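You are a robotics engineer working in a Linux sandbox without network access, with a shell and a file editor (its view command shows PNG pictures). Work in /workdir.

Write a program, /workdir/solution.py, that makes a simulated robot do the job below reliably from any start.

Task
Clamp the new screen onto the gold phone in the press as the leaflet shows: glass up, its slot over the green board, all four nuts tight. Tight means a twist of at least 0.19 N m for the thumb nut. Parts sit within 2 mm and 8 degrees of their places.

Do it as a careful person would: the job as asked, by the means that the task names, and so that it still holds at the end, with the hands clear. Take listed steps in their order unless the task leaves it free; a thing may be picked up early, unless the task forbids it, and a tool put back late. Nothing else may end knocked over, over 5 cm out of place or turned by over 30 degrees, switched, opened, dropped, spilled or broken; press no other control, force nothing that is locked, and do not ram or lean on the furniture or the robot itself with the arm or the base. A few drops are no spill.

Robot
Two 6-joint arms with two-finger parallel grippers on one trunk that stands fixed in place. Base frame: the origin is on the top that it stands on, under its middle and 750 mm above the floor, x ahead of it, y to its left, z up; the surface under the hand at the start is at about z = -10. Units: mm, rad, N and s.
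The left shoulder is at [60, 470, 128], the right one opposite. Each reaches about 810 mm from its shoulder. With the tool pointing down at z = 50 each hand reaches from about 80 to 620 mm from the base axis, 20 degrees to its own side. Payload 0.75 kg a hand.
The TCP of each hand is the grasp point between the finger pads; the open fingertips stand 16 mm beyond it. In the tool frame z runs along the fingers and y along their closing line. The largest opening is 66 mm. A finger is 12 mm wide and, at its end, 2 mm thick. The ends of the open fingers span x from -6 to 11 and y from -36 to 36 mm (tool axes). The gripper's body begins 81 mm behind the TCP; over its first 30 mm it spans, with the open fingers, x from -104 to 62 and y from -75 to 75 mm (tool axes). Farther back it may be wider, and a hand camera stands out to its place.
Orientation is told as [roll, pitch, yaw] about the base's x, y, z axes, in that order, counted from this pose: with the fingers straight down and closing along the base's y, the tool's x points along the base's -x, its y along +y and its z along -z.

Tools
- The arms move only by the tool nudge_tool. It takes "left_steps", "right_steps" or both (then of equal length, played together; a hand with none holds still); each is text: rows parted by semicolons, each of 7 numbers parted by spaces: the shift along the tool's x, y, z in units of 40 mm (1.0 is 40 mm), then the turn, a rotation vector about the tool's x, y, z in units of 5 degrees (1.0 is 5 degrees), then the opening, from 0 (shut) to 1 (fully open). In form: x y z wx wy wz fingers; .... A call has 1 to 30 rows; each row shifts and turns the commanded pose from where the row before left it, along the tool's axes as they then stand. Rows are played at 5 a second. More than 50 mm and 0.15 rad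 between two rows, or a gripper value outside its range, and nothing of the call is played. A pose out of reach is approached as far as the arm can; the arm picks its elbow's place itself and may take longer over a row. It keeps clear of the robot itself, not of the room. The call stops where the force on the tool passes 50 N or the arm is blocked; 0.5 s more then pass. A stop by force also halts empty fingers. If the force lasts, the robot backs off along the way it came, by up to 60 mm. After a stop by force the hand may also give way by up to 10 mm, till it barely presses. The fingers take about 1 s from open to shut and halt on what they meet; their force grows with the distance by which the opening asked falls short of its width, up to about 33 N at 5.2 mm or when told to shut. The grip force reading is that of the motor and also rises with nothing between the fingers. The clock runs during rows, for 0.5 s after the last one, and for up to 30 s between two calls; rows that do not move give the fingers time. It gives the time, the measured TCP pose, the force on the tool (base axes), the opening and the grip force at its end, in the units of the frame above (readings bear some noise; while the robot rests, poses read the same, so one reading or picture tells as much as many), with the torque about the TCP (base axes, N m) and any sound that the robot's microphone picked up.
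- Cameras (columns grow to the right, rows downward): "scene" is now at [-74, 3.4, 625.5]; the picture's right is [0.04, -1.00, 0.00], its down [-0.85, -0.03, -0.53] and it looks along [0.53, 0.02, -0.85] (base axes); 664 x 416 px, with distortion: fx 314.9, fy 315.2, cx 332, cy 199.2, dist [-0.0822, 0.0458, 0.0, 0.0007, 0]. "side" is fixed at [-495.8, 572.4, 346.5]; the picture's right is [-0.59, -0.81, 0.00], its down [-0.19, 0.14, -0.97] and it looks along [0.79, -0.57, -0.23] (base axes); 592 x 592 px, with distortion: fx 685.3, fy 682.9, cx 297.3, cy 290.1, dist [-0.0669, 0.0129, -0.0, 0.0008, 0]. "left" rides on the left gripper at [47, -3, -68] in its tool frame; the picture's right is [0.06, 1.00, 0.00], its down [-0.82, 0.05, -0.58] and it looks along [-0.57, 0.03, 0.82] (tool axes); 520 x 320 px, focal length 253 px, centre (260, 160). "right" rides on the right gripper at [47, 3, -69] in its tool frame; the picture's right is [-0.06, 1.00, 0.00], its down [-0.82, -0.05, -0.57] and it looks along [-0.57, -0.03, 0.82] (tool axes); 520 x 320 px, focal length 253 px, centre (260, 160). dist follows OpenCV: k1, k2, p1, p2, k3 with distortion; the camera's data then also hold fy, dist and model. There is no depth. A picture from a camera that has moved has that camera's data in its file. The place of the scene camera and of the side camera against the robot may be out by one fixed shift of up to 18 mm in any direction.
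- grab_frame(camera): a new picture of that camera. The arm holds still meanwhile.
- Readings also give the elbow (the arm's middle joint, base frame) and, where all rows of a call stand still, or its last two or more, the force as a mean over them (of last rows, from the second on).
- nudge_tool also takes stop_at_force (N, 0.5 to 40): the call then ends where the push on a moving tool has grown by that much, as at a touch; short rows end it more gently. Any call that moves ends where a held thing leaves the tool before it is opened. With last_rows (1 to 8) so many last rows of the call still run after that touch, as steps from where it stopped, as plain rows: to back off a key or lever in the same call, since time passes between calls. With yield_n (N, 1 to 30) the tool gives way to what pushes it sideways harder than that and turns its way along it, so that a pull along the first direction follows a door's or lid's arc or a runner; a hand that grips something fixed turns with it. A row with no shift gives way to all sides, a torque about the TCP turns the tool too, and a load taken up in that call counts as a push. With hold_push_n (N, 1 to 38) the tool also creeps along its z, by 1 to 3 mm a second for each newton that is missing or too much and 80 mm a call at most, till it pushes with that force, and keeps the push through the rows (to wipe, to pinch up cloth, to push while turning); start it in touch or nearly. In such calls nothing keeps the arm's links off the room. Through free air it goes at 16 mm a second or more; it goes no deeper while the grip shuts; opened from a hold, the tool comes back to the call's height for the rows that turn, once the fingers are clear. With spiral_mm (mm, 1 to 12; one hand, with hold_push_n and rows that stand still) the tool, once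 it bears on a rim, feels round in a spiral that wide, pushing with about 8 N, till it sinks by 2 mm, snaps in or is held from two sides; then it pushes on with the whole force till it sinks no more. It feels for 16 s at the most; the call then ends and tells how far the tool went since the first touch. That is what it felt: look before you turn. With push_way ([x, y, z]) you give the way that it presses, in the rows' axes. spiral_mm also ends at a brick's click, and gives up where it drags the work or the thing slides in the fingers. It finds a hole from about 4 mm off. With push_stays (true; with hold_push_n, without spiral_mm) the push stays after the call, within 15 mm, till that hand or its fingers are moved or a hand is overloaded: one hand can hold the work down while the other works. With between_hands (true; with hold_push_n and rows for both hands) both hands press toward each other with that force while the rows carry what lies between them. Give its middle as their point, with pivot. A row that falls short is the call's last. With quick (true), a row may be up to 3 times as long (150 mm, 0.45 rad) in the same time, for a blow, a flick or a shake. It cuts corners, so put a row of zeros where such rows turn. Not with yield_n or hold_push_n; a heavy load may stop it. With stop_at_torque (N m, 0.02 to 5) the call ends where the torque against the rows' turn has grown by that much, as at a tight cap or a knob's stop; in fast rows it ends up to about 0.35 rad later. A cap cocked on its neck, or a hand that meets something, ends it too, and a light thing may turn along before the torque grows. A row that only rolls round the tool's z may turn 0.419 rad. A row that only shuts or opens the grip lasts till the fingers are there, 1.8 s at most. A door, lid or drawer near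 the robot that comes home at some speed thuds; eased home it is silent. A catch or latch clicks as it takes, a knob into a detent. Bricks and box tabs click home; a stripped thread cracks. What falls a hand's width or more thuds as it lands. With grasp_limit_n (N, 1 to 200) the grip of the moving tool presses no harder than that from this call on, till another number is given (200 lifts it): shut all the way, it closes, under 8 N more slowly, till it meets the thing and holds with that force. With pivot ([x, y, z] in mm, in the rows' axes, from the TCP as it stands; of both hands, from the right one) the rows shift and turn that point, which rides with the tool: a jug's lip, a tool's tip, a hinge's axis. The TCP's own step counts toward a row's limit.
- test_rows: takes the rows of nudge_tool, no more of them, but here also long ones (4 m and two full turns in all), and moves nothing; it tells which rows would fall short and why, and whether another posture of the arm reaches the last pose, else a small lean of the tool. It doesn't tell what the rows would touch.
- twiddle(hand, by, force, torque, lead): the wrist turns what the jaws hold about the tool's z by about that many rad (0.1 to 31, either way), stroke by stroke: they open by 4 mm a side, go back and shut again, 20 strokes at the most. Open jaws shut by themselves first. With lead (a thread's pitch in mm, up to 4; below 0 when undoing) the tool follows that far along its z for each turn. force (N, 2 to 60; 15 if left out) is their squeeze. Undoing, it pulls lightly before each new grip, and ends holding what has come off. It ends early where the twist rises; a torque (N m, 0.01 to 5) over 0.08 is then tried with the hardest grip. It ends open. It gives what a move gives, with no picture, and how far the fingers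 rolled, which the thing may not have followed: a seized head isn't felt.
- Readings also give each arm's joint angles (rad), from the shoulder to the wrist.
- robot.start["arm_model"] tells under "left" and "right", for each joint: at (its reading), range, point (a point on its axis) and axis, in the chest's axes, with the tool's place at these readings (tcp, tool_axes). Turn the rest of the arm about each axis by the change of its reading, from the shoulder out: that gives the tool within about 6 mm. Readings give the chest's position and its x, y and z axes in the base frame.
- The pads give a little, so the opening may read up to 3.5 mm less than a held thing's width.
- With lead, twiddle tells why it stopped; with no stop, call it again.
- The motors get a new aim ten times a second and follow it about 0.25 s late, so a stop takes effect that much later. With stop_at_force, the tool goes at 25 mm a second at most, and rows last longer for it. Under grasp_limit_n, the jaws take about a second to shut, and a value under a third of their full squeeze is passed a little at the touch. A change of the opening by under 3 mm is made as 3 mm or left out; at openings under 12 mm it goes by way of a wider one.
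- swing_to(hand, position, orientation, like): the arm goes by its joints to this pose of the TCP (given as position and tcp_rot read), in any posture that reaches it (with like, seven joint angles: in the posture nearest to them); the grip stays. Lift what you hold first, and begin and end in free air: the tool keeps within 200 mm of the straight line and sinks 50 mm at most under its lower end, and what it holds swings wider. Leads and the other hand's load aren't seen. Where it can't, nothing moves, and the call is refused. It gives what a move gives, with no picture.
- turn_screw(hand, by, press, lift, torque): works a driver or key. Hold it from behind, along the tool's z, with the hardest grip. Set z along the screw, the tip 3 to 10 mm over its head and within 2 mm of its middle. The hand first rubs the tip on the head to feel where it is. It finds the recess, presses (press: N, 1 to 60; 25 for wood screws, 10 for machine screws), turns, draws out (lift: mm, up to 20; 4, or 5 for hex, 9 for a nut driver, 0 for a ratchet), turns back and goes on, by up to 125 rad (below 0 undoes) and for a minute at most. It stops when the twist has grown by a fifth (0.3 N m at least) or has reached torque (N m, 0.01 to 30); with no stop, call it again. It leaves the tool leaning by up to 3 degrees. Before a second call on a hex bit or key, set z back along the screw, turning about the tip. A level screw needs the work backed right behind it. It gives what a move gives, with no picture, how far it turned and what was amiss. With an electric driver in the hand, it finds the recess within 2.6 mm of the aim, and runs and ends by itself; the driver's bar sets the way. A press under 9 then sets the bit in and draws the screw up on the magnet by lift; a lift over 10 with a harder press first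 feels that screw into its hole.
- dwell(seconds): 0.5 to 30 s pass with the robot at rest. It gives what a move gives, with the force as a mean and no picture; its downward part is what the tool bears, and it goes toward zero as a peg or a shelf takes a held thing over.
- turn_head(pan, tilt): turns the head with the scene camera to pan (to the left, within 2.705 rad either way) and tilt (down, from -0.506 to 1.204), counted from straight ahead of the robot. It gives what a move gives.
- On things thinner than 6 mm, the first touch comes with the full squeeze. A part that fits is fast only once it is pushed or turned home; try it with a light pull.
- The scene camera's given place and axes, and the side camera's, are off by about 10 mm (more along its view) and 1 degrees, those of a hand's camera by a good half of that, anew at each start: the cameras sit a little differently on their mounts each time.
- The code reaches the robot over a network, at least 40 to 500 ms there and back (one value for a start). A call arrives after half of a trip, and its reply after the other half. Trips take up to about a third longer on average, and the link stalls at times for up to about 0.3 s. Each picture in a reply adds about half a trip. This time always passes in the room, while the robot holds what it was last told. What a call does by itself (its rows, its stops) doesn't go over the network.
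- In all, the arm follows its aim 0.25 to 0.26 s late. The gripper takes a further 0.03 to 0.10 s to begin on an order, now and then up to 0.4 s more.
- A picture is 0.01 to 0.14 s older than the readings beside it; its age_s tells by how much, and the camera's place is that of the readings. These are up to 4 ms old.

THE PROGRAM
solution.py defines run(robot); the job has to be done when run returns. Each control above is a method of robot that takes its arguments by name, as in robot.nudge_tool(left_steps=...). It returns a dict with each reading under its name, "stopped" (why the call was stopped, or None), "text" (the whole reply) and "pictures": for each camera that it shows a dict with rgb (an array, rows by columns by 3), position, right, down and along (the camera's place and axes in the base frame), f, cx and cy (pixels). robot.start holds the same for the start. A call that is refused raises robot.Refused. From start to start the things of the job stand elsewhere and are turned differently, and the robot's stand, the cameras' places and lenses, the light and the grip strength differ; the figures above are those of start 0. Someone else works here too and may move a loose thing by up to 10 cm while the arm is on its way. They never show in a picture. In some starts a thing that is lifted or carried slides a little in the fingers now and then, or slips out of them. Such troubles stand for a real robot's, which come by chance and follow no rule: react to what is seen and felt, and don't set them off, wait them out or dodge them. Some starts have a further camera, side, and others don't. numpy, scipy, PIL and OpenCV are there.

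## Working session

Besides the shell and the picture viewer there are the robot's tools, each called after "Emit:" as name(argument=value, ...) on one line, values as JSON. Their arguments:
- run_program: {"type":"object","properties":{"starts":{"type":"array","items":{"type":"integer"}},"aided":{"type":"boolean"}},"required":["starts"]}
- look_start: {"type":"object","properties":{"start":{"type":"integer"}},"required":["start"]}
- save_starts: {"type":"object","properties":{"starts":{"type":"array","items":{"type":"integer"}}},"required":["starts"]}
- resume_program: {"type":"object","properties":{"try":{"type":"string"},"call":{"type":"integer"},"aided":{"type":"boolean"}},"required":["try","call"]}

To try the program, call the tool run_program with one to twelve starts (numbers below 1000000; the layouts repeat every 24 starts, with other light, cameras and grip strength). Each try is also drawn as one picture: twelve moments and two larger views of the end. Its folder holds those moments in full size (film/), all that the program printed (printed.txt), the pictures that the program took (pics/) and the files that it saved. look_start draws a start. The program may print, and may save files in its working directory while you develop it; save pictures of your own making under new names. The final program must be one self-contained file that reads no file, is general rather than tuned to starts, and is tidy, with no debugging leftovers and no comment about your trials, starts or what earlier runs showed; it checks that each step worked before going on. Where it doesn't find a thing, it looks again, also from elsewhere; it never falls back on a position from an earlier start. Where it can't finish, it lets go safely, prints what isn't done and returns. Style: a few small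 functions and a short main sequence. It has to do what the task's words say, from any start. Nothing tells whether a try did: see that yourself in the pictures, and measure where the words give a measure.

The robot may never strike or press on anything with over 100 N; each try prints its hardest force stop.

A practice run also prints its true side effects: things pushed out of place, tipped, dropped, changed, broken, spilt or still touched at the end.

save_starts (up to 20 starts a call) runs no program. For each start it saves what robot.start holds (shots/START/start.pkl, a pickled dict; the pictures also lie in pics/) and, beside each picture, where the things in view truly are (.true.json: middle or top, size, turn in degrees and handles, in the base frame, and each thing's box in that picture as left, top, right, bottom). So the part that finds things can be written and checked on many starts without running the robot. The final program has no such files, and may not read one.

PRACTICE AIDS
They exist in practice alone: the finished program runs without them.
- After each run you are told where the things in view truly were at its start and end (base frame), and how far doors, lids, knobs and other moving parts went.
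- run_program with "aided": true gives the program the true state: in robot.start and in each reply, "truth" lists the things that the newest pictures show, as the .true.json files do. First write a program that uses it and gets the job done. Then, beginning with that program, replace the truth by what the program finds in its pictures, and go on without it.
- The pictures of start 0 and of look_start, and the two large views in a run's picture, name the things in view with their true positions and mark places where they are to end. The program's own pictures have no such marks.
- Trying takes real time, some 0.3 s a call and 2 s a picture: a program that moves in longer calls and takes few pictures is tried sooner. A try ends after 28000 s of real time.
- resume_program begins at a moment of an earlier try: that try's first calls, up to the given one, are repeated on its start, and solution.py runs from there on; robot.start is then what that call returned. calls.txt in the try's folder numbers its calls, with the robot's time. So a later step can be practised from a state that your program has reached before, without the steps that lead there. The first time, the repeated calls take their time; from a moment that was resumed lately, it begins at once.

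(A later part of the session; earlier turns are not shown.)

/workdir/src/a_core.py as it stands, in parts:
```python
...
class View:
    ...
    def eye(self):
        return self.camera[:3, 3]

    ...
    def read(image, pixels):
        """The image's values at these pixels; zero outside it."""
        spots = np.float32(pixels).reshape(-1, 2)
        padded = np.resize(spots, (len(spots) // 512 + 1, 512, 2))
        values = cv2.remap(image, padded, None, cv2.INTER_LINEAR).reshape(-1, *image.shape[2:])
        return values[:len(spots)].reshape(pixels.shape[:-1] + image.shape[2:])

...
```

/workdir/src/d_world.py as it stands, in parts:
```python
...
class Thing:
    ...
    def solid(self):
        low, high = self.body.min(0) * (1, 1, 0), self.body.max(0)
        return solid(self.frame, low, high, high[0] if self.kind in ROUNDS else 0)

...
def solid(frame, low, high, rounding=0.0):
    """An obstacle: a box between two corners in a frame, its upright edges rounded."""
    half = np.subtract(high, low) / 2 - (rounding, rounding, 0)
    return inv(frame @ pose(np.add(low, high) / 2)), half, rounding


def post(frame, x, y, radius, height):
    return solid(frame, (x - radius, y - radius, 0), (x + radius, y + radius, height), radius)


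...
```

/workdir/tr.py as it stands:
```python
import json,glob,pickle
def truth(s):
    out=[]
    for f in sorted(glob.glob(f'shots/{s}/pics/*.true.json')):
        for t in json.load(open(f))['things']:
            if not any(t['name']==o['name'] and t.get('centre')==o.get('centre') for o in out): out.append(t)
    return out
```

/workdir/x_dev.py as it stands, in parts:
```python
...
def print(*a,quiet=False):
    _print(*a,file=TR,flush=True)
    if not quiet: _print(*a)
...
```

```bash
cd /workdir && cat src/c_calib.py src/d_world.py
```

```text
# ---------------------------------------------------------------- calibration

PRESS_VIEWS = [(185, 80, 0), (135, 90, 0), (125, 50, 1.2), (140, 130, 0.9), (230, 170, 0),
               (140, 130, -0.9), (125, 50, -1.2), (125, 25, 0)]
CLEAR = 135


def park(arm, table):
    arm.travel(level((300, 430 * arm.side, table + 190)), table + CLEAR)


def measure_mount(arm):
    """Finds where the camera sits from the fingers' outline in its pictures."""
    shifts = np.mgrid[-18:19:1.5, -18:19:1.5, -24:25:3].reshape(3, -1).T
    fits = []
    for opening in (30, 48, FULL_OPENING):
        arm.grip(opening)
        view = View(arm.snap(), arm.mount)
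        fingers = lambda eye: finger_edges(arm.width)
        guess = view.match(fingers, view.eye, shifts, np.zeros(len(shifts)), 1)[0][0]
        frame, share, _ = view.fit(fingers, guess, spread(3, 3, 3, 0.004, 0.004, 0.004), 1.5, arm.mount)
        if share > 0.7:
            fits.append(twist(inv(frame)))
    if not fits:
        raise Trouble("the %s camera does not show the fingers clearly" % arm.name)
    shift = np.median(fits, axis=0)
    arm.mount = pose(shift[:3], shift[3:]) @ arm.mount


class Calibration:
    """Fits the joints' zeros, the cameras' mounts, the press's pose and the kit's scale to sightings."""

    def __init__(self, arms, press):
        self.arms, self.mounts, self.sightings = arms, [arm.mount for arm in arms], []
        self.prior = np.r_[np.zeros(24), press[:3, 3], bearing(press[:, 0]), 1]
        self.leeway = np.r_[np.tile([0.04] * 6 + [0.5] * 3 + [0.004] * 3, 2), 20, 20, 6, 0.05, 0.06]
        self.state = self.prior
        self.take(self.state)

    def take(self, state):
        for arm, mount, values in zip(self.arms, self.mounts, state[:24].reshape(2, 12)):
            arm.offsets, arm.mount = values[:6], mount @ pose(values[6:9], values[9:])
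        self.press, self.scale = level(state[24:27], state[27]), state[28]

    def errors(self, state):
        """Where each sighting puts the press, as a twist from where it is taken to be."""
        self.take(state)
        return np.array([twist(inv(self.press) @ arm.forward(joints + arm.offsets)[0] @ arm.mount
                               @ sized(seen, self.scale)) for arm, joints, seen in self.sightings])

    def add(self, arm, view):
        scale, doubt = self.scale, spread(10, 10, 10, 0.04, 0.04, 0.04)
        frame, share, _ = view.fit(scaled("press", scale), self.press, doubt, 9)
        if share < 0.7:
            frame, scale = sight_press(view, self.press[2, 3])
        if frame[:3, 0] @ self.press[:3, 0] < 0:
            frame = frame @ level((0, 0, 0), pi)
        seen = inv(view.camera) @ view.fit(scaled("press", scale), frame, 4 * doubt, 2)[0]
        self.sightings.append((arm, arm.joints, sized(seen, 1 / scale)))
        self.state = least_squares(self.misfit, self.state, x_scale=self.leeway, max_nfev=8).x
        self.take(self.state)

    def circle(self, arm):
        """Looks at the press from all the sides that an arm reaches; gives the number of sightings."""
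        for height, back, swing in PRESS_VIEWS:
            target = arm.viewpoint(self.press[:3, 3], height, back, swing)
            if arm.reaches(target):
                arm.move(target)
                with suppress(Trouble):
                    self.add(arm, arm.look())
        park(arm, self.press[2, 3])
        return sum(sighting[0] is arm for sighting in self.sightings)

    def misfit(self, state):
        errors = self.errors(state) / (0.3, 0.3, 0.5, 0.003, 0.003, 0.002)
        return np.r_[errors.ravel(), (state - self.prior) / self.leeway]


def scene_view(robot, pan=0.0, tilt=1.0):
    robot.turn_head(pan=pan, tilt=tilt)
    picture = robot.grab_frame(camera="scene")["pictures"]["scene"]
    return View(picture, camera_of(picture))


def calibrate(robot, arms):
    """Sights the press with both hands' cameras, again if the sightings do not agree."""
    for pan in (0, -0.3, 0.3):
        with suppress(Trouble):
            view = scene_view(robot, pan)
            frame = sight_press(view, -5)[0]
            way = frame[:3, 3] - view.eye
            fit = Calibration(arms, level(view.eye + way * (-5 - view.eye[2]) / way[2], bearing(frame[:, 0])))
            if min(fit.circle(arm) for arm in arms) >= 4 and abs(fit.errors(fit.state)[:, :3]).max() < 2:
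                return fit
            fit.take(fit.prior)
    raise Trouble("the press was not found")


# ---------------------------------------------------------------- the bench

COUNTS = {"phone": 1, "screen": 1, "pad": 1, "bar": 2, "tray": 1, "plate": 1, "nut": 4, "peg": 6, "washer": 4}
SWEEP = {"right": [(230, -470, 0), (390, -470, 0), (390, -260, 0), (230, -260, 0), (70, -300, 0.5),
                   (60, -250, 1.5), (110, -50, 0), (250, -50, 0), (390, -50, 0)],
         "left": [(390, 310, 0), (230, 310, 0), (70, 300, -0.3), (60, 250, -1.5), (110, 130, 0),
                  (250, 130, 0), (390, 130, 0)]}


class Thing:
    """A thing's pose, and the doubt about it."""

    def __init__(self, kind, scale, frame):
        self.kind, self.scale, self.frame, self.quality = kind, scale, frame, 0
        self.part, self.shape = kind.split()[-1], scaled(kind, scale)
        self.body, self.posture = body(kind) * scale, np.eye(4) if kind == self.part else sized(TOPPLED, scale)
        self.forget()

    def forget(self):
        self.frame = level(self.frame[:3, 3], 0 if self.kind in ROUNDS else bearing(self.frame[:, 0]))
        self.doubt = spread(4, 4, 4 if self.part == "peg" else 1.5, 0.003, 0.003, 0.06)

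    def refit(self, view, slop):
        """Moves the pose to where a view shows the thing, if it does; gives the share of edges met."""
        doubt = self.doubt + spread(0.3, 0.3, 0.3, 0.002, 0.002, 0.003)
        frame, share, doubt = view.fit(self.shape, self.frame, doubt, slop)
        if share < 0.55:
            return 0
        self.frame, self.doubt = frame, doubt
        return share

    def shown(self, view):
        return (view.read(view.free, view.pixels(self.points())) > 0.99).mean()

    def points(self):
        return apply(self.frame, self.body)

    def solid(self):
        low, high = self.body.min(0) * (1, 1, 0), self.body.max(0)
        return solid(self.frame, low, high, high[0] if self.kind in ROUNDS else 0)

    def overlaps(self, other):
        """Whether two sightings claim the same place; a peg may well be on top of a washer."""
        if {self.part, other.part} == {"peg", "washer"}:
            return False
        middle = np.array([(*self.frame[:2, 3], other.frame[2, 3])])
        return gaps(middle, [other.solid()])[0] < (10 if self.part == other.part == "peg" else 4)


def solid(frame, low, high, rounding=0.0):
    """An obstacle: a box between two corners in a frame, its upright edges rounded."""
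    half = np.subtract(high, low) / 2 - (rounding, rounding, 0)
    return inv(frame @ pose(np.add(low, high) / 2)), half, rounding


def post(frame, x, y, radius, height):
    return solid(frame, (x - radius, y - radius, 0), (x + radius, y + radius, height), radius)


def gaps(points, solids):
    """How near a cloud of points comes to each of these obstacles."""
    frames, halves, roundings = (np.array(column) for column in zip(*solids))
    x, y, z = np.moveaxis(abs(frames[:, :3, :3] @ points.T + frames[:, :3, 3:]) - halves[..., None], 1, 0)
    return np.maximum(np.hypot(np.maximum(x, 0), np.maximum(y, 0)) - roundings[:, None], z).min(1)


class Bench:
    """The robot, and what it knows of the press and of the loose things around it."""

    def __init__(self, robot):
        self.robot, self.arms = robot, [Arm(robot, "right"), Arm(robot, "left")]
        for arm in self.arms:
            park(arm, -5)
            measure_mount(arm)
        fit = calibrate(robot, self.arms)
        self.scale, self.table, self.press = fit.scale, fit.press[2, 3], Thing("press", fit.scale, fit.press)
        self.active = self.holder = self.load = None
        self.seen, self.fitted, self.cradle = [], [], []
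        self.leaflet = self.find_leaflet()

    def find_leaflet(self):
        view = scene_view(self.robot)
        frame = view.fit(self.press.shape, self.press.frame,
                         spread(10, 10, 14, 0.015, 0.015, 0.015), 25, view.camera)[0]
        view.camera = self.press.frame @ inv(frame) @ view.camera
        for guess in likely_poses(view, "leaflet", 1, self.table, 12, 1):
            return view.fit(scaled("leaflet", 1), guess, spread(10, 10, 0.1, 0.001, 0.001, 0.05), 10)[0]
        raise Trouble("the leaflet is not in view")

    def see_press(self, view):
        """Takes the press's pose from a view, if it shows it near where it was."""
        for thing in self.placed():
            view.hide(thing.points())
        return self.press.refit(view, 5)

    def find_press(self):
        """Looks for the press from above, in case it has been moved."""
        old = self.press.frame
        arm = min(self.arms, key=lambda arm: norm(arm.outward(old)))
        shifts = block(range(-130, 131, 5), range(-130, 131, 5), np.linspace(-0.8, 0.8, 27))
        self.use(arm)
        arm.opening = FULL_OPENING
        for swing in (0, 0.8, -0.8):
            arm.travel(arm.viewpoint(old[:3, 3], 210, 70, swing), self.table + CLEAR)
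            view = arm.look()
            self.press.frame = view.match(self.press.shape, apply(inv(old), view.eye), old[:3, 3] + shifts * (1, 1, 0),
                                          bearing(old[:, 0]) + shifts[:, 2], 4)[0][0]
            self.press.forget()
            if self.see_press(view) > 0.7:
                return
        self.press.frame = old
        raise Trouble("the press was not found again")

    def use(self, arm):
        """Clears the table's middle of the other arm."""
        if self.active not in (None, arm):
            park(self.active, self.table)
        self.active = arm

    def placed(self):
        return [Thing(kind, self.scale, self.press.frame @ seat) for kind, seat in self.fitted]

    def missing(self, part):
        return COUNTS[part] - sum(kind == part for kind, _ in self.fitted)

    def loose(self):
        """The best sightings that agree with each other and with the number of parts in the kit."""
        chosen = []
        for part in COUNTS:
            rivals = [thing for thing in self.seen if thing.part == part]
            room = len(chosen) + self.missing(part)
            for thing in sorted(rivals, key=lambda rival: 0.1 * (rival.kind != part) - rival.quality):
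                if len(chosen) < room and not any(thing.overlaps(other) for other in chosen):
                    chosen.append(thing)
        return chosen

    def fixtures(self):
        table, size = level((0, 0, self.table)), self.scale
        found = [post(table, 0, 0, 64, 15), post(table, 0, 0, 50, 105), post(table, 0, 0, 32, 600),
                 solid(self.leaflet @ SLOPE, (0, -230, -150), (330, 230, 0)), self.press.solid()]
        for y in (-470, 470):
            found += [solid(table, (-200, y - 110, 0), (165, y + 110, 25)), post(table, 60, y, 80, 170)]
        found += [post(self.press.frame, x * size, y * size, 4.3, STUD_TOP * size) for x, y in STUDS]
        return found + self.cradle

    def solids(self, without=None):
        things = self.loose() + [thing for thing in self.placed() if thing.kind == "peg"]
        return self.fixtures() + [thing.solid() for thing in things if thing is not without]

    def sightings(self, view, kind):
        step = 5 if kind in SLABS else 2
        height = self.table + HOLDER * (kind == "screen")
        for guess in likely_poses(view, kind, self.scale, height, step, 3 if kind in SLABS else 8):
            thing = Thing(kind, self.scale, guess)
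            thing.quality = thing.refit(view, step) * contrast(view, thing.shape, thing.frame)
            if thing.quality > 0.35 and gaps(thing.points().mean(0)[None], self.fixtures()).min() > 0:
                yield thing

    def update(self, view):
        """Takes in what a view shows of the loose things, and drops those that are gone."""
        view.hide(apply(self.leaflet @ SLOPE, [(x, y, 0) for x in (5, 220) for y in (-220, 220)]))
        for kind in [part for part in COUNTS if self.missing(part)] + ["toppled peg"] * bool(self.missing("peg")):
            fresh = list(self.sightings(view, kind))
            for thing in [thing for thing in self.seen if thing.kind == kind]:
                again = max((new for new in fresh if apart(thing.frame, new.frame) < 12),
                            key=lambda new: new.quality, default=None)
                fresh = [new for new in fresh if apart(thing.frame, new.frame) >= 12]
                if again and again.quality > thing.quality - 0.1:
                    thing.frame, thing.doubt, thing.quality = again.frame, again.doubt, again.quality
                elif not again and thing.shown(view) > 0.9 and apart(thing.frame, view.camera) < 0.7 * view.eye[2]:
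                    self.seen.remove(thing)
            self.seen += fresh

    def take(self, thing):
        """Notes that a thing has left its place; the screen leaves its cradle there."""
        self.seen = [other for other in self.seen if not other.overlaps(thing)]
        if thing.kind == "screen" and not self.cradle:
            self.cradle = [solid(thing.frame, (-58, -25, -HOLDER), (58, 25, 0))]

    def survey(self):
        self.seen = []
        for arm in self.arms if self.missing("nut") else []:
            self.use(arm)
            arm.grip(FULL_OPENING)
            for x, y, yaw in SWEEP[arm.name]:
                station = arm.within_reach(level((x, y, self.table + 210), yaw) @ pose(turn=(0, 0.15, 0)))
                arm.travel(station, self.table + CLEAR)
                self.update(arm.look())
```

```bash
cd /workdir && cat src/e_plan.py src/f_act.py
```

```text
# ---------------------------------------------------------------- choosing how to move a part

WIDTHS = {"peg": 11.6, "washer": 20, "nut": 26, **{kind: size[1] for kind, size in SLABS.items()}}
PITCHES = [0, -0.15, -0.3, 0.3, -0.45, 0.45, -0.6, 0.6, -0.72, 0.72]
OVER_PEGS, OVER_STUDS = 45, 82
Move = namedtuple("Move", "cost arm thing pitch pick goals")


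GRIPPER = np.vstack([block((-62, -46, -31), (-21, -7, 7, 21), (68, 97)),
                     block((-32, 0, 32), np.linspace(-75, 75, 11), (97, 130)),
                     block((55, 80, 104), (-30, 0, 30), (108, 150))]
                    + [ring(0, 0, z, 48, 10) for z in (170, 220, 260)])


def hand_cloud(opening):
    fingers = [finger_corners(opening, side, up) for side in (1, -1) for up in range(0, 66, 8)]
    middles = [(corners[:2] + corners[:1:-1]) / 2 for corners in fingers]
    return np.vstack([GRIPPER, *fingers, *middles])


def opening_for(thing):
    return min(WIDTHS[thing.part] * thing.scale + 12, FULL_OPENING)


def variants(part, frame):
    """The poses in which a part looks as it does in this one."""
    count = 24 if part in ROUNDS else 1 if part == "screen" else 2
    return [frame @ level((0, 0, 0), 2 * pi * index / count) for index in range(count)]


def grasps(thing, pitch):
    """The hand's poses at which it can take a thing with its fingers pitched by this much."""
    height = {"peg": 17 * thing.scale, "screen": -1.5, "plate": 2, "bar": 3.5}.get(thing.kind, 0) + 6 * abs(np.sin(pitch))
    middle = thing.frame @ pose((4 if thing.kind == "toppled peg" else 0, 0, height))
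    tilt = pose(turn=(0, pitch, 0)) @ pose((2.5 + 3 * np.tan(pitch) * (thing.kind != "peg"), 0, 0))
    return [frame @ tilt for frame in variants("peg" if thing.kind in ROUNDS else "slab", middle)]


def ranked(bench, arm, hands, opening, solids, height):
    """Yields the cost and pose of those hand poses that are clear and in reach, the easiest first."""
    cloud, costed = hand_cloud(opening), []
    for hand in hands:
        over = raised(hand, max(bench.table + height - hand[2, 3], 10))
        span = max(norm(arm.outward(hand)), norm(arm.outward(over)))
        if span < SPAN:
            points = apply(hand, cloud)
            room = np.r_[gaps(points, solids), points[:len(GRIPPER), 2].min() - bench.table]
            roll = wrapped(bearing(np.cross(hand[:3, 1], (0, 0, 1))) - bearing(arm.outward(hand)))
            cost = 8 * np.exp(-room / 3).sum() + 0.25 * abs(roll) + max(0, span - 575) / 25
            costed += [(cost + 3 * np.arccos(min(hand[2, 2], 1)), hand, over)] * int(room.min() > 0.5)
    for cost, hand, over in sorted(costed, key=lambda entry: entry[0]):
        if arm.reaches(hand) and arm.reaches(over):
            yield cost, hand


def ways_to_put(bench, arm, thing, grip, goals):
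    solids = bench.solids(without=thing)
    return ranked(bench, arm, [goal @ inv(grip) for goal in goals], opening_for(thing), solids, OVER_STUDS)


def best_move(bench, things, goals):
    """The easiest way to take one of these things to one of these poses with a single grasp."""
    best = Move(np.inf, *[None] * 5)
    for pitch, arm, thing in product(PITCHES, bench.arms, things):
        if 3 * abs(pitch) < best.cost:
            picks = ranked(bench, arm, grasps(thing, pitch), opening_for(thing), bench.solids(thing), OVER_PEGS)
            for cost, pick in islice(picks, 1 if thing.kind in ROUNDS else 2):
                cost += 0.3 * (arm is not bench.active) + 4 * (1 - thing.quality)
                if cost < best.cost:
                    grip = inv(pick) @ thing.frame @ thing.posture
                    cost += next(ways_to_put(bench, arm, thing, grip, goals), [np.inf])[0]
                    best = Move(cost, arm, thing, pitch, pick, goals) if cost < best.cost else best
    return best


def free_spots(bench, kind):
    """Yields a part at empty places of the table, those nearest to the press first."""
    solids = bench.solids()
    places = sorted(block(range(130, 480, 35), range(-350, 280, 35), bench.table),
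                    key=lambda place: norm(place - bench.press.frame[:3, 3]))
    for place, yaw in product(places, [0] if kind in ROUNDS else np.arange(8) * pi / 4):
        spot = Thing(kind, bench.scale, level(place, yaw))
        if gaps(np.vstack([spot.points(), (spot.points() + place) / 2]), solids).min() > 28:
            yield spot


def next_move(bench, things, goals):
    """A move to the goal, or else to a place on the table from which the goal is easier to reach."""
    best = best_move(bench, things, goals)
    if best.cost < 12:
        return best
    part, detours = things[0].part, []
    for spot in islice(free_spots(bench, part), 40):
        spot.quality = 1
        onward = best_move(bench, [spot], goals).cost
        if onward < 6:
            move = best_move(bench, things, variants(part, spot.frame))
            if move.cost + onward + 2 < best.cost:
                return move
    if best.arm is None:
        raise Trouble("no grasp takes a %s to its place" % part)
    return best


# ---------------------------------------------------------------- handling parts

CARRY = 100
SQUEEZE = {"screen": 12, "pad": 8, "phone": 20}
STACK = {"phone": 2, "screen": 10, "pad": 12.4, "plate": 18.4}


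def above(bench, arm, frame):
    """The nearest pose over this one at which the hand and its load clear the low things."""
    cloud = GRIPPER if bench.load is None else np.vstack([GRIPPER, bench.load.points()])
    lowest = min(frame[2, 3], apply(frame, cloud)[:, 2].min())
    return arm.within_reach(raised(frame, max(0, bench.table + CARRY - lowest)))


def carry(bench, arm, target):
    """Takes the hand to a place above a pose, over the low things and round the tall ones."""
    bench.use(arm)
    cloud = np.vstack([hand_cloud(arm.width)] + ([bench.load.points()] if bench.load else []))
    ends = [above(bench, arm, frame) for frame in (arm.hand, target)]
    round_about = [arm.within_reach(level((260, end[1, 3], end[2, 3]), bearing(end[:, 0]))) for end in ends]

    def room(way):
        path, solids = [arm.posture(way[0])], bench.fixtures()
        with suppress(Trouble):
            for frame in way[1:]:
                path += arm.route(path[-1], frame, 35)
            return min(gaps(apply(arm.forward(joints + arm.offsets)[0], cloud), solids).min() for joints in path)
        return -np.inf

    arm.move(*max([ends, [ends[0], *round_about, ends[1]]], key=lambda way: min(room(way), 12) - len(way)))


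def aim(arm, target, point, tolerance):
    """Brings a point of the hand's frame over its place at the target."""
    for _ in range(4):
        miss = norm((apply(target, point) - apply(arm.hand, point))[:2])
        if miss < tolerance:
            break
        if miss > 4:
            arm.move(at_height(target, arm.hand[2, 3]))
        else:
            arm.trim(target, point)


class Load:
    """A part in a hand."""

    def __init__(self, arm, thing, grip):
        self.arm, self.thing, self.part, self.grip = arm, thing, thing.part, grip

    def points(self):
        return apply(self.grip, body(self.part) * self.thing.scale)

    def held(self):
        return abs(self.arm.width + 1.5 - WIDTHS[self.part] * self.thing.scale) < 4

    def refit(self, view):
        """Follows the part where it has slid in the fingers; the rubber pad is narrower in their grip."""
        if not self.held():
            raise Trouble("the %s is not in the hand" % self.part)
        hand, kind = self.arm.hand, "shaded washer" if self.part == "washer" else self.part
        doubt = spread(2, 0.3, {"pad": 0.1, "washer": 0.3}.get(self.part, 1), 0.005, 0.02, 0.005)
        for slop in (4, 12):
            fits = [view.fit(scaled(kind, self.thing.scale * np.array([1, width, 1])), hand @ self.grip,
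                             doubt * (slop / 4) ** 2, slop, hand)
                    for width in ((0.97, 0.985, 0.955, 1) if kind == "pad" else (1,))]
            frame, share, _ = max(fits, key=lambda fit: fit[1])
            if share > 0.6:
                self.grip = inv(hand) @ frame
                break
        view.hide(apply(hand, self.points()))
        return share


def pick(bench, move):
    arm, thing = move.arm, move.thing

    def target():
        return min(grasps(thing, move.pitch), key=lambda hand: norm((hand - move.pick)[:3, :3]))

    arm.opening = FULL_OPENING
    carry(bench, arm, move.pick @ pose((-35 * (thing.part in SLABS), 0, 0)))
    bench.update(arm.look())
    if thing not in bench.loose() or apart(target(), move.pick) > 10:
        raise Trouble("the %s is not where it was" % thing.part)
    arm.opening = opening_for(thing)
    top = thing.points()[:, 2].max() + 6
    arm.move(above(bench, arm, target()), at_height(target(), max(bench.table + OVER_PEGS, top + 25)))
    arm.move(at_height(target(), top))
    if not thing.refit(arm.look(), 4):
        raise Trouble("the %s is not where it was" % thing.part)
    aim(arm, target(), (0, 0, 0), 0.8 if thing.part in STACK else 1.5)
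    arm.push(at_height(arm.hand, target()[2, 3] - 1))
    thing.refit(arm.look(), 3)
    aim(arm, target(), (0, 0, 0), 1.5)
    grip = inv(target()) @ thing.frame @ thing.posture
    grip[[0, 2], 3] = (inv(arm.hand) @ thing.frame @ thing.posture)[[0, 2], 3]
    arm.grip(0, grasp_limit_n=SQUEEZE.get(thing.part, 200))
    bench.take(thing)
    bench.load = Load(arm, thing, grip)
    arm.move(raised(arm.hand, 25))
    bench.load.refit(arm.look())


def sight(bench):
    """Looks at the part in the hand and at the press behind it."""
    view = bench.load.arm.look()
    bench.load.refit(view)
    return bench.see_press(view)


def lower(arm, depth):
    """Lowers the hand in stages to a height; tells whether nothing held it back."""
    start = arm.hand
    for height in np.linspace(start[2, 3], depth - 1, int(abs(start[2, 3] - depth) // 12) + 2)[1:]:
        arm.push(at_height(start, height))
        if arm.hand[2, 3] > height + 3 and not arm.stopped:
            arm.push(at_height(start, height - 3))
        if arm.hand[2, 3] > height + 4.5 or arm.stopped:
            return False
    return True


def release(bench):
    load, bench.load = bench.load, None
    load.arm.ease()
    load.arm.grip(opening_for(load.thing))
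    load.arm.move(at_height(load.arm.hand, bench.table + OVER_STUDS))
    load.arm.grip(FULL_OPENING)


def confirm(bench, part, seat):
    """Makes sure that a part lies on its seat, with further looks from above if need be."""
    arm = bench.active
    for swing in (None, 0, 0.9, -0.9):
        thing = Thing(part, bench.scale, bench.press.frame @ seat)
        if swing is not None:
            arm.travel(arm.viewpoint(thing.frame[:3, 3], 125, 40, swing), bench.table + CARRY + 15)
        view = arm.look()
        if thing.refit(view, 5):
            bench.see_press(view)
            if norm((thing.frame - bench.press.frame @ seat)[:3, 3]) < 4:
                return
    raise Trouble("the %s does not lie on its seat" % part)


def fit_in(bench, seats):
    """Puts the part in the hand onto one of these seats, which are given in the press's frame."""
    load, arm, part = bench.load, bench.load.arm, bench.load.part
    planned = next(ways_to_put(bench, arm, load.thing, load.grip, bench.press.frame @ seats), None)
    if planned is None:
        raise Trouble("the %s lies too far off in the hand" % part)
    seat = min(seats, key=lambda seat: norm(bench.press.frame @ seat @ inv(load.grip) - planned[1]))

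    def target():
        return bench.press.frame @ seat @ inv(load.grip)

    entry = (DECK if part == "peg" else DECK + 27 if part in STACK else STUD_TOP) * bench.scale - seat[2, 3] + 3
    carry(bench, arm, target())
    bench.press.forget()
    if not sight(bench) and part not in STACK:
        raise Trouble("the press is not where it was")
    arm.move(raised(target(), max(entry + 15, bench.table + OVER_STUDS - 5 - target()[2, 3])))
    for _ in range(3):
        arm.move(raised(target(), entry))
        if not sight(bench):
            raise Trouble("the press is not where it was")
        aim(arm, target(), load.grip[:3, 3], 0.7 if part == "peg" else 1)
        if lower(arm, target()[2, 3] + max(0, load.grip[2, 3])):
            release(bench)
            confirm(bench, part, seat)
            bench.fitted.append((part, seat))
            return
        arm.move(raised(arm.hand, 12))
    raise Trouble("the %s does not go in" % part)


def set_down(bench, goals):
    """Puts the part in the hand on the table at one of these poses, if it can."""
    load, arm = bench.load, bench.load.arm
    for _, target in ways_to_put(bench, arm, load.thing, load.grip, goals):
        carry(bench, arm, target)
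        arm.move(raised(target, 15))
        lower(arm, target[2, 3] - 2)
        release(bench)
        bench.update(arm.look())
        return True
    return False
```

```bash
cd /workdir && cat src/g_nuts.py src/h_job.py x_dev.py t26.py
```

```text
# ---------------------------------------------------------------- turning the nuts

STROKE = 5.38
TIGHT = 0.32


def sweep(nut):
    """The space that a hand needs to turn this nut."""
    tiers = [(50, 0, 50), (88, 50, 85), (128, 85, 165), (80, 165, 300)]
    return [solid(nut.frame, (-reach, -reach, low), (reach, reach, high), reach) for reach, low, high in tiers]


def hold_down(bench, arm, nuts):
    """Keeps the light press from turning, by a push on a corner that is clear of the next nuts."""
    if bench.holder is arm and gaps(apply(arm.hand, hand_cloud(0)), sweep(nuts[0])).min() > -8:
        return
    let_up(bench)
    corners = apply(bench.press.frame, block((-77, 77), (-46, 46), DECK + 10) * bench.scale)
    hands = [pose(corner, (tilt * np.cos(way), tilt * np.sin(way), 0)) @ level((0, 0, 0), yaw) for corner, tilt, way, yaw
             in product(corners, (0.4, 0.65, 0.85), np.arange(12) * pi / 6, np.arange(8) * pi / 4)]
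    solids = bench.solids() + [thing.solid() for thing in bench.placed() if thing.kind != "peg"]
    hand = next((hand for count in range(min(len(nuts), 3), 0, -1)
                 for cost, hand in ranked(bench, arm, hands, 0, sum(map(sweep, nuts[:count]), solids), CARRY)
                 if cost < 7 or count == 1), None)
    if hand is None:
        raise Trouble("there is no room to hold the press")
    arm.opening = 0
    carry(bench, arm, hand)
    arm.move(raised(hand, 25))
    bench.holder, bench.active = arm, None
    arm.push(raised(hand, -10))
    arm.play([arm.joints + arm.lead] * 8, hold_push_n=12, push_stays=True,
             push_way=(-(arm.hand @ inv(TIPS))[2, :3]).tolist())
    if arm.support < 7 or abs(arm.hand[2, 3] - bench.table - DECK) > 7:
        raise Trouble("the hand does not bear on the press")


def let_up(bench):
    arm, bench.holder = bench.holder, None
    if arm:
        bench.use(arm)
        arm.move(raised(arm.hand, 70))


def reach_round(bench, arm, nut):
    """Lowers the open hand round a nut, with the wrist's axis along its stud."""
    def target():
        return raised(level(nut.frame[:3, 3], bearing(arm.outward(nut.frame))), 1)

    arm.opening = opening_for(nut)
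    carry(bench, arm, target())
    arm.move(raised(target(), 19))
    nut.forget()
    if not nut.refit(arm.look(), 8):
        raise Trouble("a nut is not on its stud")
    aim(arm, target(), (0, 0, 0), 1.5)
    arm.push(at_height(arm.hand, target()[2, 3]))
    arm.ease()


def wind_back(arm, nut):
    return opening_for(nut) + 2, arm.side * arm.joints[5] - STROKE / 2


def run_down(arm, nut):
    """Spins a nut down to its washer with a light grip."""
    for _ in range(6):
        arm.turn(wind_back(arm, nut), (0, min(5 * nut.scale, STROKE)), grasp_limit_n=8)
        if arm.stopped or not Load(arm, nut, None).held():
            raise Trouble("the fingers lost a nut")
        nut.frame = raised(nut.frame, -nut.scale)
        if arm.torque > 0.25:
            break


def tighten(arm, nut):
    """Turns a nut in ever shorter steps till it twice takes the full twist beyond the wrist's friction."""
    twists = [0]
    for _ in range(8):
        arm.turn(wind_back(arm, nut))
        backward = arm.torque
        arm.turn((arm.opening, 0.1))
        friction = (arm.torque - backward) / 2
        while arm.side * arm.joints[5] > 0.6 - STROKE / 2:
            arm.turn((0, np.clip(3 * (TIGHT - twists[-1]), 0.15, 0.2 if arm.opening else 0.8)), grasp_limit_n=200)
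            if arm.stopped or not Load(arm, nut, None).held():
                raise Trouble("the fingers lost a nut")
            twists.append(arm.torque - friction)
            if np.mean(twists[-2:]) > TIGHT:
                return
    raise Trouble("a nut does not get tight")


def turn_nuts(bench):
    """Brings all nuts down before any is tightened, so that the bars stay level, and then goes over them again."""
    nuts = sorted((thing for thing in bench.placed() if thing.kind == "nut"), key=lambda nut: nut.frame[1, 3])
    near, far = sorted(bench.arms, key=lambda arm: norm(arm.outward(bench.press.frame)))
    turners = {nut: far if norm(near.outward(nut.frame)) > max(norm(far.outward(nut.frame)), 565) else near
               for nut in nuts}
    for work in (run_down, tighten, tighten):
        for index, nut in enumerate(nuts):
            arm = turners[nut]

            def attempt():
                hold_down(bench, far if arm is near else near, [later for later in nuts[index:] if turners[later] is arm])
                reach_round(bench, arm, nut)
                work(arm, nut)
                arm.grip(opening_for(nut))
                arm.move(above(bench, arm, arm.hand))

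            persist(bench, attempt)
        nuts = nuts[::-1][work is tighten:]
    let_up(bench)


# ---------------------------------------------------------------- the job

SEATS = {"peg": [level((x, y, DECK - 9)) for x, y in HOLES],
         **{part: [level((0, 0, DECK + height))] for part, height in STACK.items()},
         "bar": [level((x, 0, DECK + 28.6), pi / 2) for x in (31, -31)],
         "washer": [level((x, y, DECK + 38.8)) for x, y in STUDS],
         "nut": [level((x, y, DECK + 52)) for x, y in STUDS]}


def free_seats(bench, part):
    """The poses on the press that are open to a part; the screen's slot goes over the phone's board."""
    if part == "screen":
        return np.array([raised(dict(bench.fitted)["phone"], 8 * bench.scale)])
    seats = [sized(seat, bench.scale) for seat in SEATS[part]]
    return np.array([variant for seat in seats for variant in variants(part, seat)
                     if all(kind != part or apart(seat, taken) > 1 for kind, taken in bench.fitted)])


def install(bench, part):
    """Takes one part to the press, by way of a free place on the table if no single grasp will do."""
    seats = free_seats(bench, part)
    for _ in range(3):
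        things = [thing for thing in bench.loose() if thing.part == part]
        if not things:
            raise Trouble("no loose %s is in view" % part)
        goals = bench.press.frame @ seats
        move = next_move(bench, things, goals)
        pick(bench, move)
        if move.goals is goals:
            return fit_in(bench, seats)
        if not set_down(bench, move.goals):
            break
    raise Trouble("the %s cannot be brought to the press" % part)


def let_go(bench):
    """Lays down what a hand holds, and takes both hands clear of the work."""
    if bench.load and bench.load.arm.width > 3:
        any(set_down(bench, variants(spot.part, spot.frame)) for spot in free_spots(bench, bench.load.part))
    bench.load = None
    if bench.active:
        bench.active.grip(bench.active.width + 12)
        bench.active.move(above(bench, bench.active, bench.active.hand))
    let_up(bench)


def persist(bench, step):
    """Does a step; after a mishap it looks over the bench anew and tries again."""
    for _ in range(4):
        try:
            return step()
        except Trouble as trouble:
            print("Looking again: %s." % trouble)
            let_go(bench)
            bench.find_press()
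            bench.survey()
    return step()


def run(robot):
    bench = None
    try:
        bench = Bench(robot)
        bench.survey()
        for part in SEATS:
            while bench.missing(part):
                persist(bench, lambda: install(bench, part))
        turn_nuts(bench)
        print("The screen is clamped and all four nuts are tight.")
    except (Trouble, robot.Refused) as trouble:
        left = [part for part in SEATS if bench is None or bench.missing(part)]
        print("Not done, since %s. Parts left to fit: %s. The nuts are not all tight." % (trouble, ", ".join(left) or "none"))
    if bench:
        with suppress(Trouble, robot.Refused):
            let_go(bench)
            bench.use(None)


import pickle, time, os, sys, traceback
np.set_printoptions(suppress=True,precision=1,linewidth=170)
CFG=dict(stop=99,resume=None,verbose=1,surveyonly=0)
#CFG
TR=open('trace.txt','w'); _print=print; CALLS=[]
def print(*a,quiet=False):
    _print(*a,file=TR,flush=True)
    if not quiet: _print(*a)
LOG=[]; T0=time.time(); G={}
class Proxy:
    def __init__(s,r,start=None): s.r=r; s.n=0; s.start=start or r.start; s.Refused=r.Refused
    def __getattr__(s,k):
        def f(**a):
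            s.n+=1; o=getattr(s.r,k)(**a); G.update(clock=o['clock'],reply=o) if o.get('clock') else 0; CALLS.append((s.n,k,a,{x:y for x,y in o.items() if x not in('pictures','truth')}))
            if o.get('stopped'): print('   !! stopped',s.n,k,o['stopped'])
            if 'sound' in o['text'].lower(): print('   !! sound',s.n,[l for l in o['text'].split('\n') if 'sound' in l.lower()])
            if o.get('truth'): G['truth']=o['truth']
            return o
        return f
def err(a,b): return np.r_[(a-b)[:3,3],twist(a@inv(b))[3:]*57.3]
def wrap(owner,name,after=None,before=None):
    old=owner[name] if isinstance(owner,dict) else getattr(owner,name)
    def new(*a,**k):
        if before: before(*a,**k)
        o=old(*a,**k)
        if after: after(o,*a,**k)
        return o
    owner.__setitem__(name,new) if isinstance(owner,dict) else setattr(owner,name,new)
def V(*a):
    print('     ',G['robot'].n,*a,quiet=True)
def _look(v,arm,*a):
    G['views']=G.get('views',0)+1
    v.rec=dict(n=G['robot'].n,arm=arm.name,pic=dict(G['pic'],rgb=cv2.imencode('.jpg',np.uint8(G['pic']['rgb']),[1,97])[1]),hand=arm.hand,mount=arm.mount,width=arm.width,by=sys._getframe(2).f_code.co_name,fits=[]); LOG.append(v.rec)
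wrap(Arm,'snap',lambda o,arm:G.update(pic=o)); wrap(Arm,'look',_look)
def _push(o,arm,*t,**k):
    G.setdefault('moves',[]).append(dict(n=G['robot'].n,arm=arm.name,j0=G['j0'],l0=G['l0'],goal=arm.posture(t[-1]),j=arm.joints,lead=o,err=err(arm.hand,t[-1]),by=sys._getframe(2).f_code.co_name))
    V(sys._getframe(2).f_code.co_name,'z%.1f'%(t[-1][2,3]-G['bench'].table) if 'bench' in G else '',err(arm.hand,t[-1]),'F',np.array(G['reply'][arm.name+'_wrist_force']))
wrap(Arm,'push',_push,lambda arm,*t,**k:G.update(j0=arm.joints,l0=arm.lead))
wrap(Arm,'trim',lambda o,arm,t,p:V('trim',G['m0'],'->',(apply(arm.hand,p)-apply(t,p))[:2]),lambda arm,t,p:G.update(m0=(apply(arm.hand,p)-apply(t,p))[:2]))
wrap(Arm,'grip',lambda o,arm,*a,**k:V('grip',arm.width,G['reply'][arm.name+'_grasp_force']))
def _refit(o,t,view,*a):
    by=sys._getframe(2).f_code.co_name
    if by!='sightings':
        if t.kind!='press': G['last']=t
        V('refit',t.kind,'%.2f'%o,err(t.frame,G['f0']),'z%.1f'%(t.frame[2,3]-G['bench'].table)); view.rec['fits'].append((t.kind,t.frame,o))
wrap(Thing,'refit',_refit,lambda t,*a:G.update(f0=t.frame))
def _lrefit(o,l,view):
    V('load','%.2f'%(o or 0),l.grip[:3,3],'pitch %.1f'%np.degrees(np.arctan2(l.grip[0,2],l.grip[2,2]))); view.rec['fits'].append((l.thing.part,l.arm.hand@l.grip,o))
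wrap(Load,'refit',_lrefit)
wrap(globals(),'next_move',lambda m,b,t,g:print('  ',G['robot'].n,m.thing.kind,m.thing.frame[:2,3].round(),'q%.2f'%m.thing.quality,m.arm.name,m.pitch,'cost %.1f'%m.cost,'' if m.goals is g else 'RELAY %s'%m.goals[0][:2,3],quiet=m.goals is g))
def _tr(s,*a):
    f=sys._getframe(1).f_code.co_name
    if f not in('solve','sight_press'): print('   TROUBLE',G['robot'].n,f)
Trouble.__init__=_tr
def dump(b):
    return dict(n=b.robot.n,start={k:v for k,v in b.robot.start.items() if k!='pictures'},arms=[{k:v for k,v in vars(a).items() if k not in('robot','reply')} for a in b.arms],active=b.active and b.arms.index(b.active),
        press=b.press.frame,seen=[(t.kind,t.frame,t.quality) for t in b.seen],rest={k:v for k,v in vars(b).items() if k not in('robot','arms','active','press','seen','load','holder')})
def restore(S,robot):
    b=Bench.__new__(Bench); b.cradle=[]; b.load=b.holder=None; vars(b).update(S['rest']); b.fitted=list(b.fitted); b.robot=robot; b.arms=[]
    for d in S['arms']:
        a=Arm.__new__(Arm); vars(a).update(d); a.robot=robot; b.arms.append(a)
    b.active=None if S['active'] is None else b.arms[S['active']]; b.press=Thing('press',b.scale,S['press']); b.seen=[]
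    for k,F,q in S['seen']:
        t=Thing(k,b.scale,F); t.quality=q; b.seen.append(t)
    return b
STATES=[]
class Halt(Exception): pass
def _inst(b,part='nuts',*a):
    STATES.append(dump(b))
    if len(b.fitted)>=CFG['stop']: raise Halt
    print('step',len(b.fitted),part,'call',b.robot.n,'t %.0f'%(time.time()-T0),quiet=True)
wrap(globals(),'install',None,_inst); wrap(globals(),'turn_nuts',None,_inst)
def _conf(o,b,part,seat):
    e=inv(b.press.frame@level(seat[:3,3]))@G['last'].frame; G.setdefault('conf',[]).append('%s%.1f'%(part[:2],norm(e[:2,3]))); V('CONFIRM',part,e[:3,3])
wrap(globals(),'confirm',_conf)
wrap(Arm,'turn',lambda o,arm,*a,**k:V('turn','%.2f'%a[-1][1],'roll %.2f'%arm.joints[5],'T',arm.torque,'w',arm.width,'z%.1f'%(arm.hand[2,3]-G['bench'].table),arm.hand[:2,3]))
wrap(globals(),'hold_down',lambda o,b,arm,n:V('HOLD',arm.name,arm.hand[:3,3],arm.hand[:3,2],arm.support,'t %.0f'%(time.time()-T0),G['clock']))
wrap(Bench,'survey',lambda o,b:print('survey',b.robot.n,'s %.3f'%b.scale,b.press.frame[:3,3],' '.join('%s%.2f'%(t.kind[:3],t.quality) for t in b.loose() if t.quality<.8),len(b.loose())),lambda b:G.update(bench=b))
_run=run
def run(robot):
    G['robot']=robot=Proxy(robot)
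    try:
        if CFG['resume']:
            S=[s for s in pickle.load(open(CFG['resume'][0],'rb'))['states'] if s['n']==CFG['resume'][1]][0]
            robot.n=S['n']; robot.start=S['start']; G['bench']=b=restore(S,robot)
            exec(CFG.get('fix',''))
            b.survey=lambda:delattr(b,'survey'); globals()['Bench']=lambda r:b
        _run(robot)
    except Halt: pass
    except Exception: print(traceback.format_exc()[-900:])
    print('end: fitted',len(G['bench'].fitted) if 'bench' in G else None,'call',robot.n,'t %.0f cpu %.0f'%(time.time()-T0,time.process_time()),' '.join(G.get('conf',[])))
    pickle.dump(dict(log=LOG,calls=CALLS,states=STATES,moves=G.get('moves'),scale=G['bench'].scale if 'bench' in G else 1),open('log.pkl','wb'))
# offline planner check on all layouts from the truth
from t_load import *
from tr import truth
import sys
def bench(st):
    T=truth(st); p=[t for t in T if t['name']=='press base'][0]; s=p['size'][0]/180
    b=Bench.__new__(Bench); b.scale=s; b.table=p['foot_top_z'][0]; b.press=Thing('press',s,level((*p['centre'][:2],b.table),np.radians(p['yaw']))); b.seen=[];b.fitted=[];b.active=b.load=b.holder=None;b.cradle=[]
    class R:
        start=pickle.load(open(f'shots/{st}/start.pkl','rb'))
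        def turn_head(s,**k): pass
        def grab_frame(s,camera): return s.start
    b.robot=R(); b.arms=[Arm(b.robot,'right'),Arm(b.robot,'left')]; b.leaflet=level((560,0,b.table))
    for t in T:
        k=[k for k in COUNTS if k in t['name'].split()]
        if k and 'centre' in t:
            x=Thing('toppled peg' if k[0]=='peg' and t.get('tilt',0)>45 else k[0],s,level((*t['centre'][:2],t['foot_top_z'][0]),np.radians(t['yaw']+90*(k[0]=='bar')))); x.quality=1; b.seen.append(x)
    return b
if __name__=='__main__':
  for st in map(int,sys.argv[1:]) if sys.argv[1:] else range(24):
    b=bench(st); print(st,end=': '); t0=time.time()
    for part in SEATS:
        while b.missing(part):
            seats=free_seats(b,part); things=[t for t in b.loose() if t.part==part]; seat=seats[0]
            if things:
                goals=b.press.frame@seats
                try:
                    m=next_move(b,things,goals); grip=inv(m.pick)@m.thing.frame@m.thing.posture
                    if m.cost>(8 if part in STACK else 4) or m.goals is not goals: print(m.thing.kind,m.arm.name[0],m.pitch,'%.0f'%m.cost,'' if m.goals is goals else 'RELAY',end='| ')
                    if m.goals is goals:
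                        h=next(ways_to_put(b,m.arm,m.thing,grip,goals))[1]; seat=min(seats,key=lambda s:norm(b.press.frame@s@inv(grip)-h))
                    b.take(m.thing); b.active=m.arm
                except Trouble as e: print('FAIL',part,things[0].frame[:2,3],np.degrees(bearing(things[0].frame[:,0])).round(),end='| '); b.take(things[0])
            b.fitted.append((part,seat))
    print('%.0fs'%(time.time()-t0))
```

```bash
cd /workdir && python - <<'E'
import re
p='src/d_world.py'; s=open(p).read()
s=s.replace("""            found += [solid(table, (-200, y - 110, 0), (165, y + 110, 25)), post(table, 60, y, 80, 170)]
""","""            found += [solid(np.eye(4), (-167, y - 110, -30), (167, y + 110, 0)),
                      post(np.eye(4), 60, y, 100, 18), post(np.eye(4), 60, y, 70, 160)]
""")
s=s.replace('''SWEEP = {"right": [(230, -470, 0), (390, -470, 0),''','''SWEEP = {"right": [(220, -560, -0.4), (390, -470, 0),''')
open(p,'w').write(s)
E
./mk; python t26.py 1 2 3 4 14 19; python - <<'E'
from tr import truth
import numpy as np
P=[]
for st in range(24):
    for t in truth(st):
        if 'centre' in t and any(k in t['name'] for k in ('peg','washer','nut','pad','plate','bar','phone','screen')): P.append((t['centre'][0],t['centre'][1],st,t['name']))
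P.sort(key=lambda p:p[1])
for p in P[:25]: print(p)
print(); 
for p in P[-8:]: print(p)
E
```

```text
1373 solution.py
1: pad r -0.15 10 | 5s
2: peg l 0.45 5 | phone r 0 10 | 6s
3: phone l 0 8 | pad r 0.72 13 RELAY| 5s
4: 5s
14: peg l 0.6 5 | FAIL peg [250.  13.] 133.0| phone r 0 9 | 17s
19: phone r -0.3 14 | bar r 0.6 5 | 17s
(177.0, -592.0, 1, 'blue rubber pad')
(210.0, -558.0, 4, 'blue rubber pad')
(308.0, -542.0, 6, 'blue rubber pad')
(430.0, -539.0, 9, 'pressure plate')
(247.0, -511.0, 16, 'blue rubber pad')
(248.0, -496.0, 7, 'blue rubber pad')
(273.0, -496.0, 9, 'blue rubber pad')
(516.0, -495.0, 7, 'pressure plate')
(238.0, -487.0, 14, 'blue rubber pad')
(408.0, -482.0, 4, 'pressure plate')
(521.0, -481.0, 11, 'pressure plate')
(433.0, -466.0, 17, 'pressure plate')
(344.0, -465.0, 5, 'blue rubber pad')
(349.0, -463.0, 18, 'blue rubber pad')
(259.0, -457.0, 8, 'blue rubber pad')
(415.0, -454.0, 6, 'pressure plate')
(407.0, -454.0, 19, 'pressure plate')
(236.0, -452.0, 11, 'blue rubber pad')
(339.0, -448.0, 1, 'new screen')
(518.0, -446.0, 1, 'pressure plate')
(237.0, -444.0, 23, 'blue rubber pad')
(308.0, -440.0, 21, 'blue rubber pad')
(519.0, -427.0, 5, 'pressure plate')
(254.0, -427.0, 13, 'blue rubber pad')
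(326.0, -425.0, 12, 'blue rubber pad')

(420.0, 343.0, 20, 'yellow washer')
(317.0, 349.0, 2, 'yellow washer')
(296.0, 351.0, 21, 'brass peg')
(276.0, 355.0, 18, 'yellow washer')
(361.0, 371.0, 15, 'brass peg')
(229.0, 373.0, 3, 'yellow washer')
(302.0, 374.0, 12, 'brass peg')
(375.0, 375.0, 19, 'brass peg')
```

```bash
cd /workdir && python - <<'E'
p='src/d_world.py'; s=open(p).read()
s=s.replace('''SWEEP = {"right": [(220, -560, -0.4), (390, -470, 0), (390, -260, 0), (230, -260, 0), (70, -300, 0.5),
                   (60, -250, 1.5), (110, -50, 0), (250, -50, 0), (390, -50, 0)],''','''SWEEP = {"right": [(390, -470, 0), (190, -570, -0.6), (230, -470, 0), (390, -260, 0), (230, -260, 0),
                   (70, -300, 0.5), (60, -250, 1.5), (110, -50, 0), (250, -50, 0), (390, -50, 0)],''')
open(p,'w').write(s)
E
./dev "stop=6"
```

```text
1467 solution.py
```

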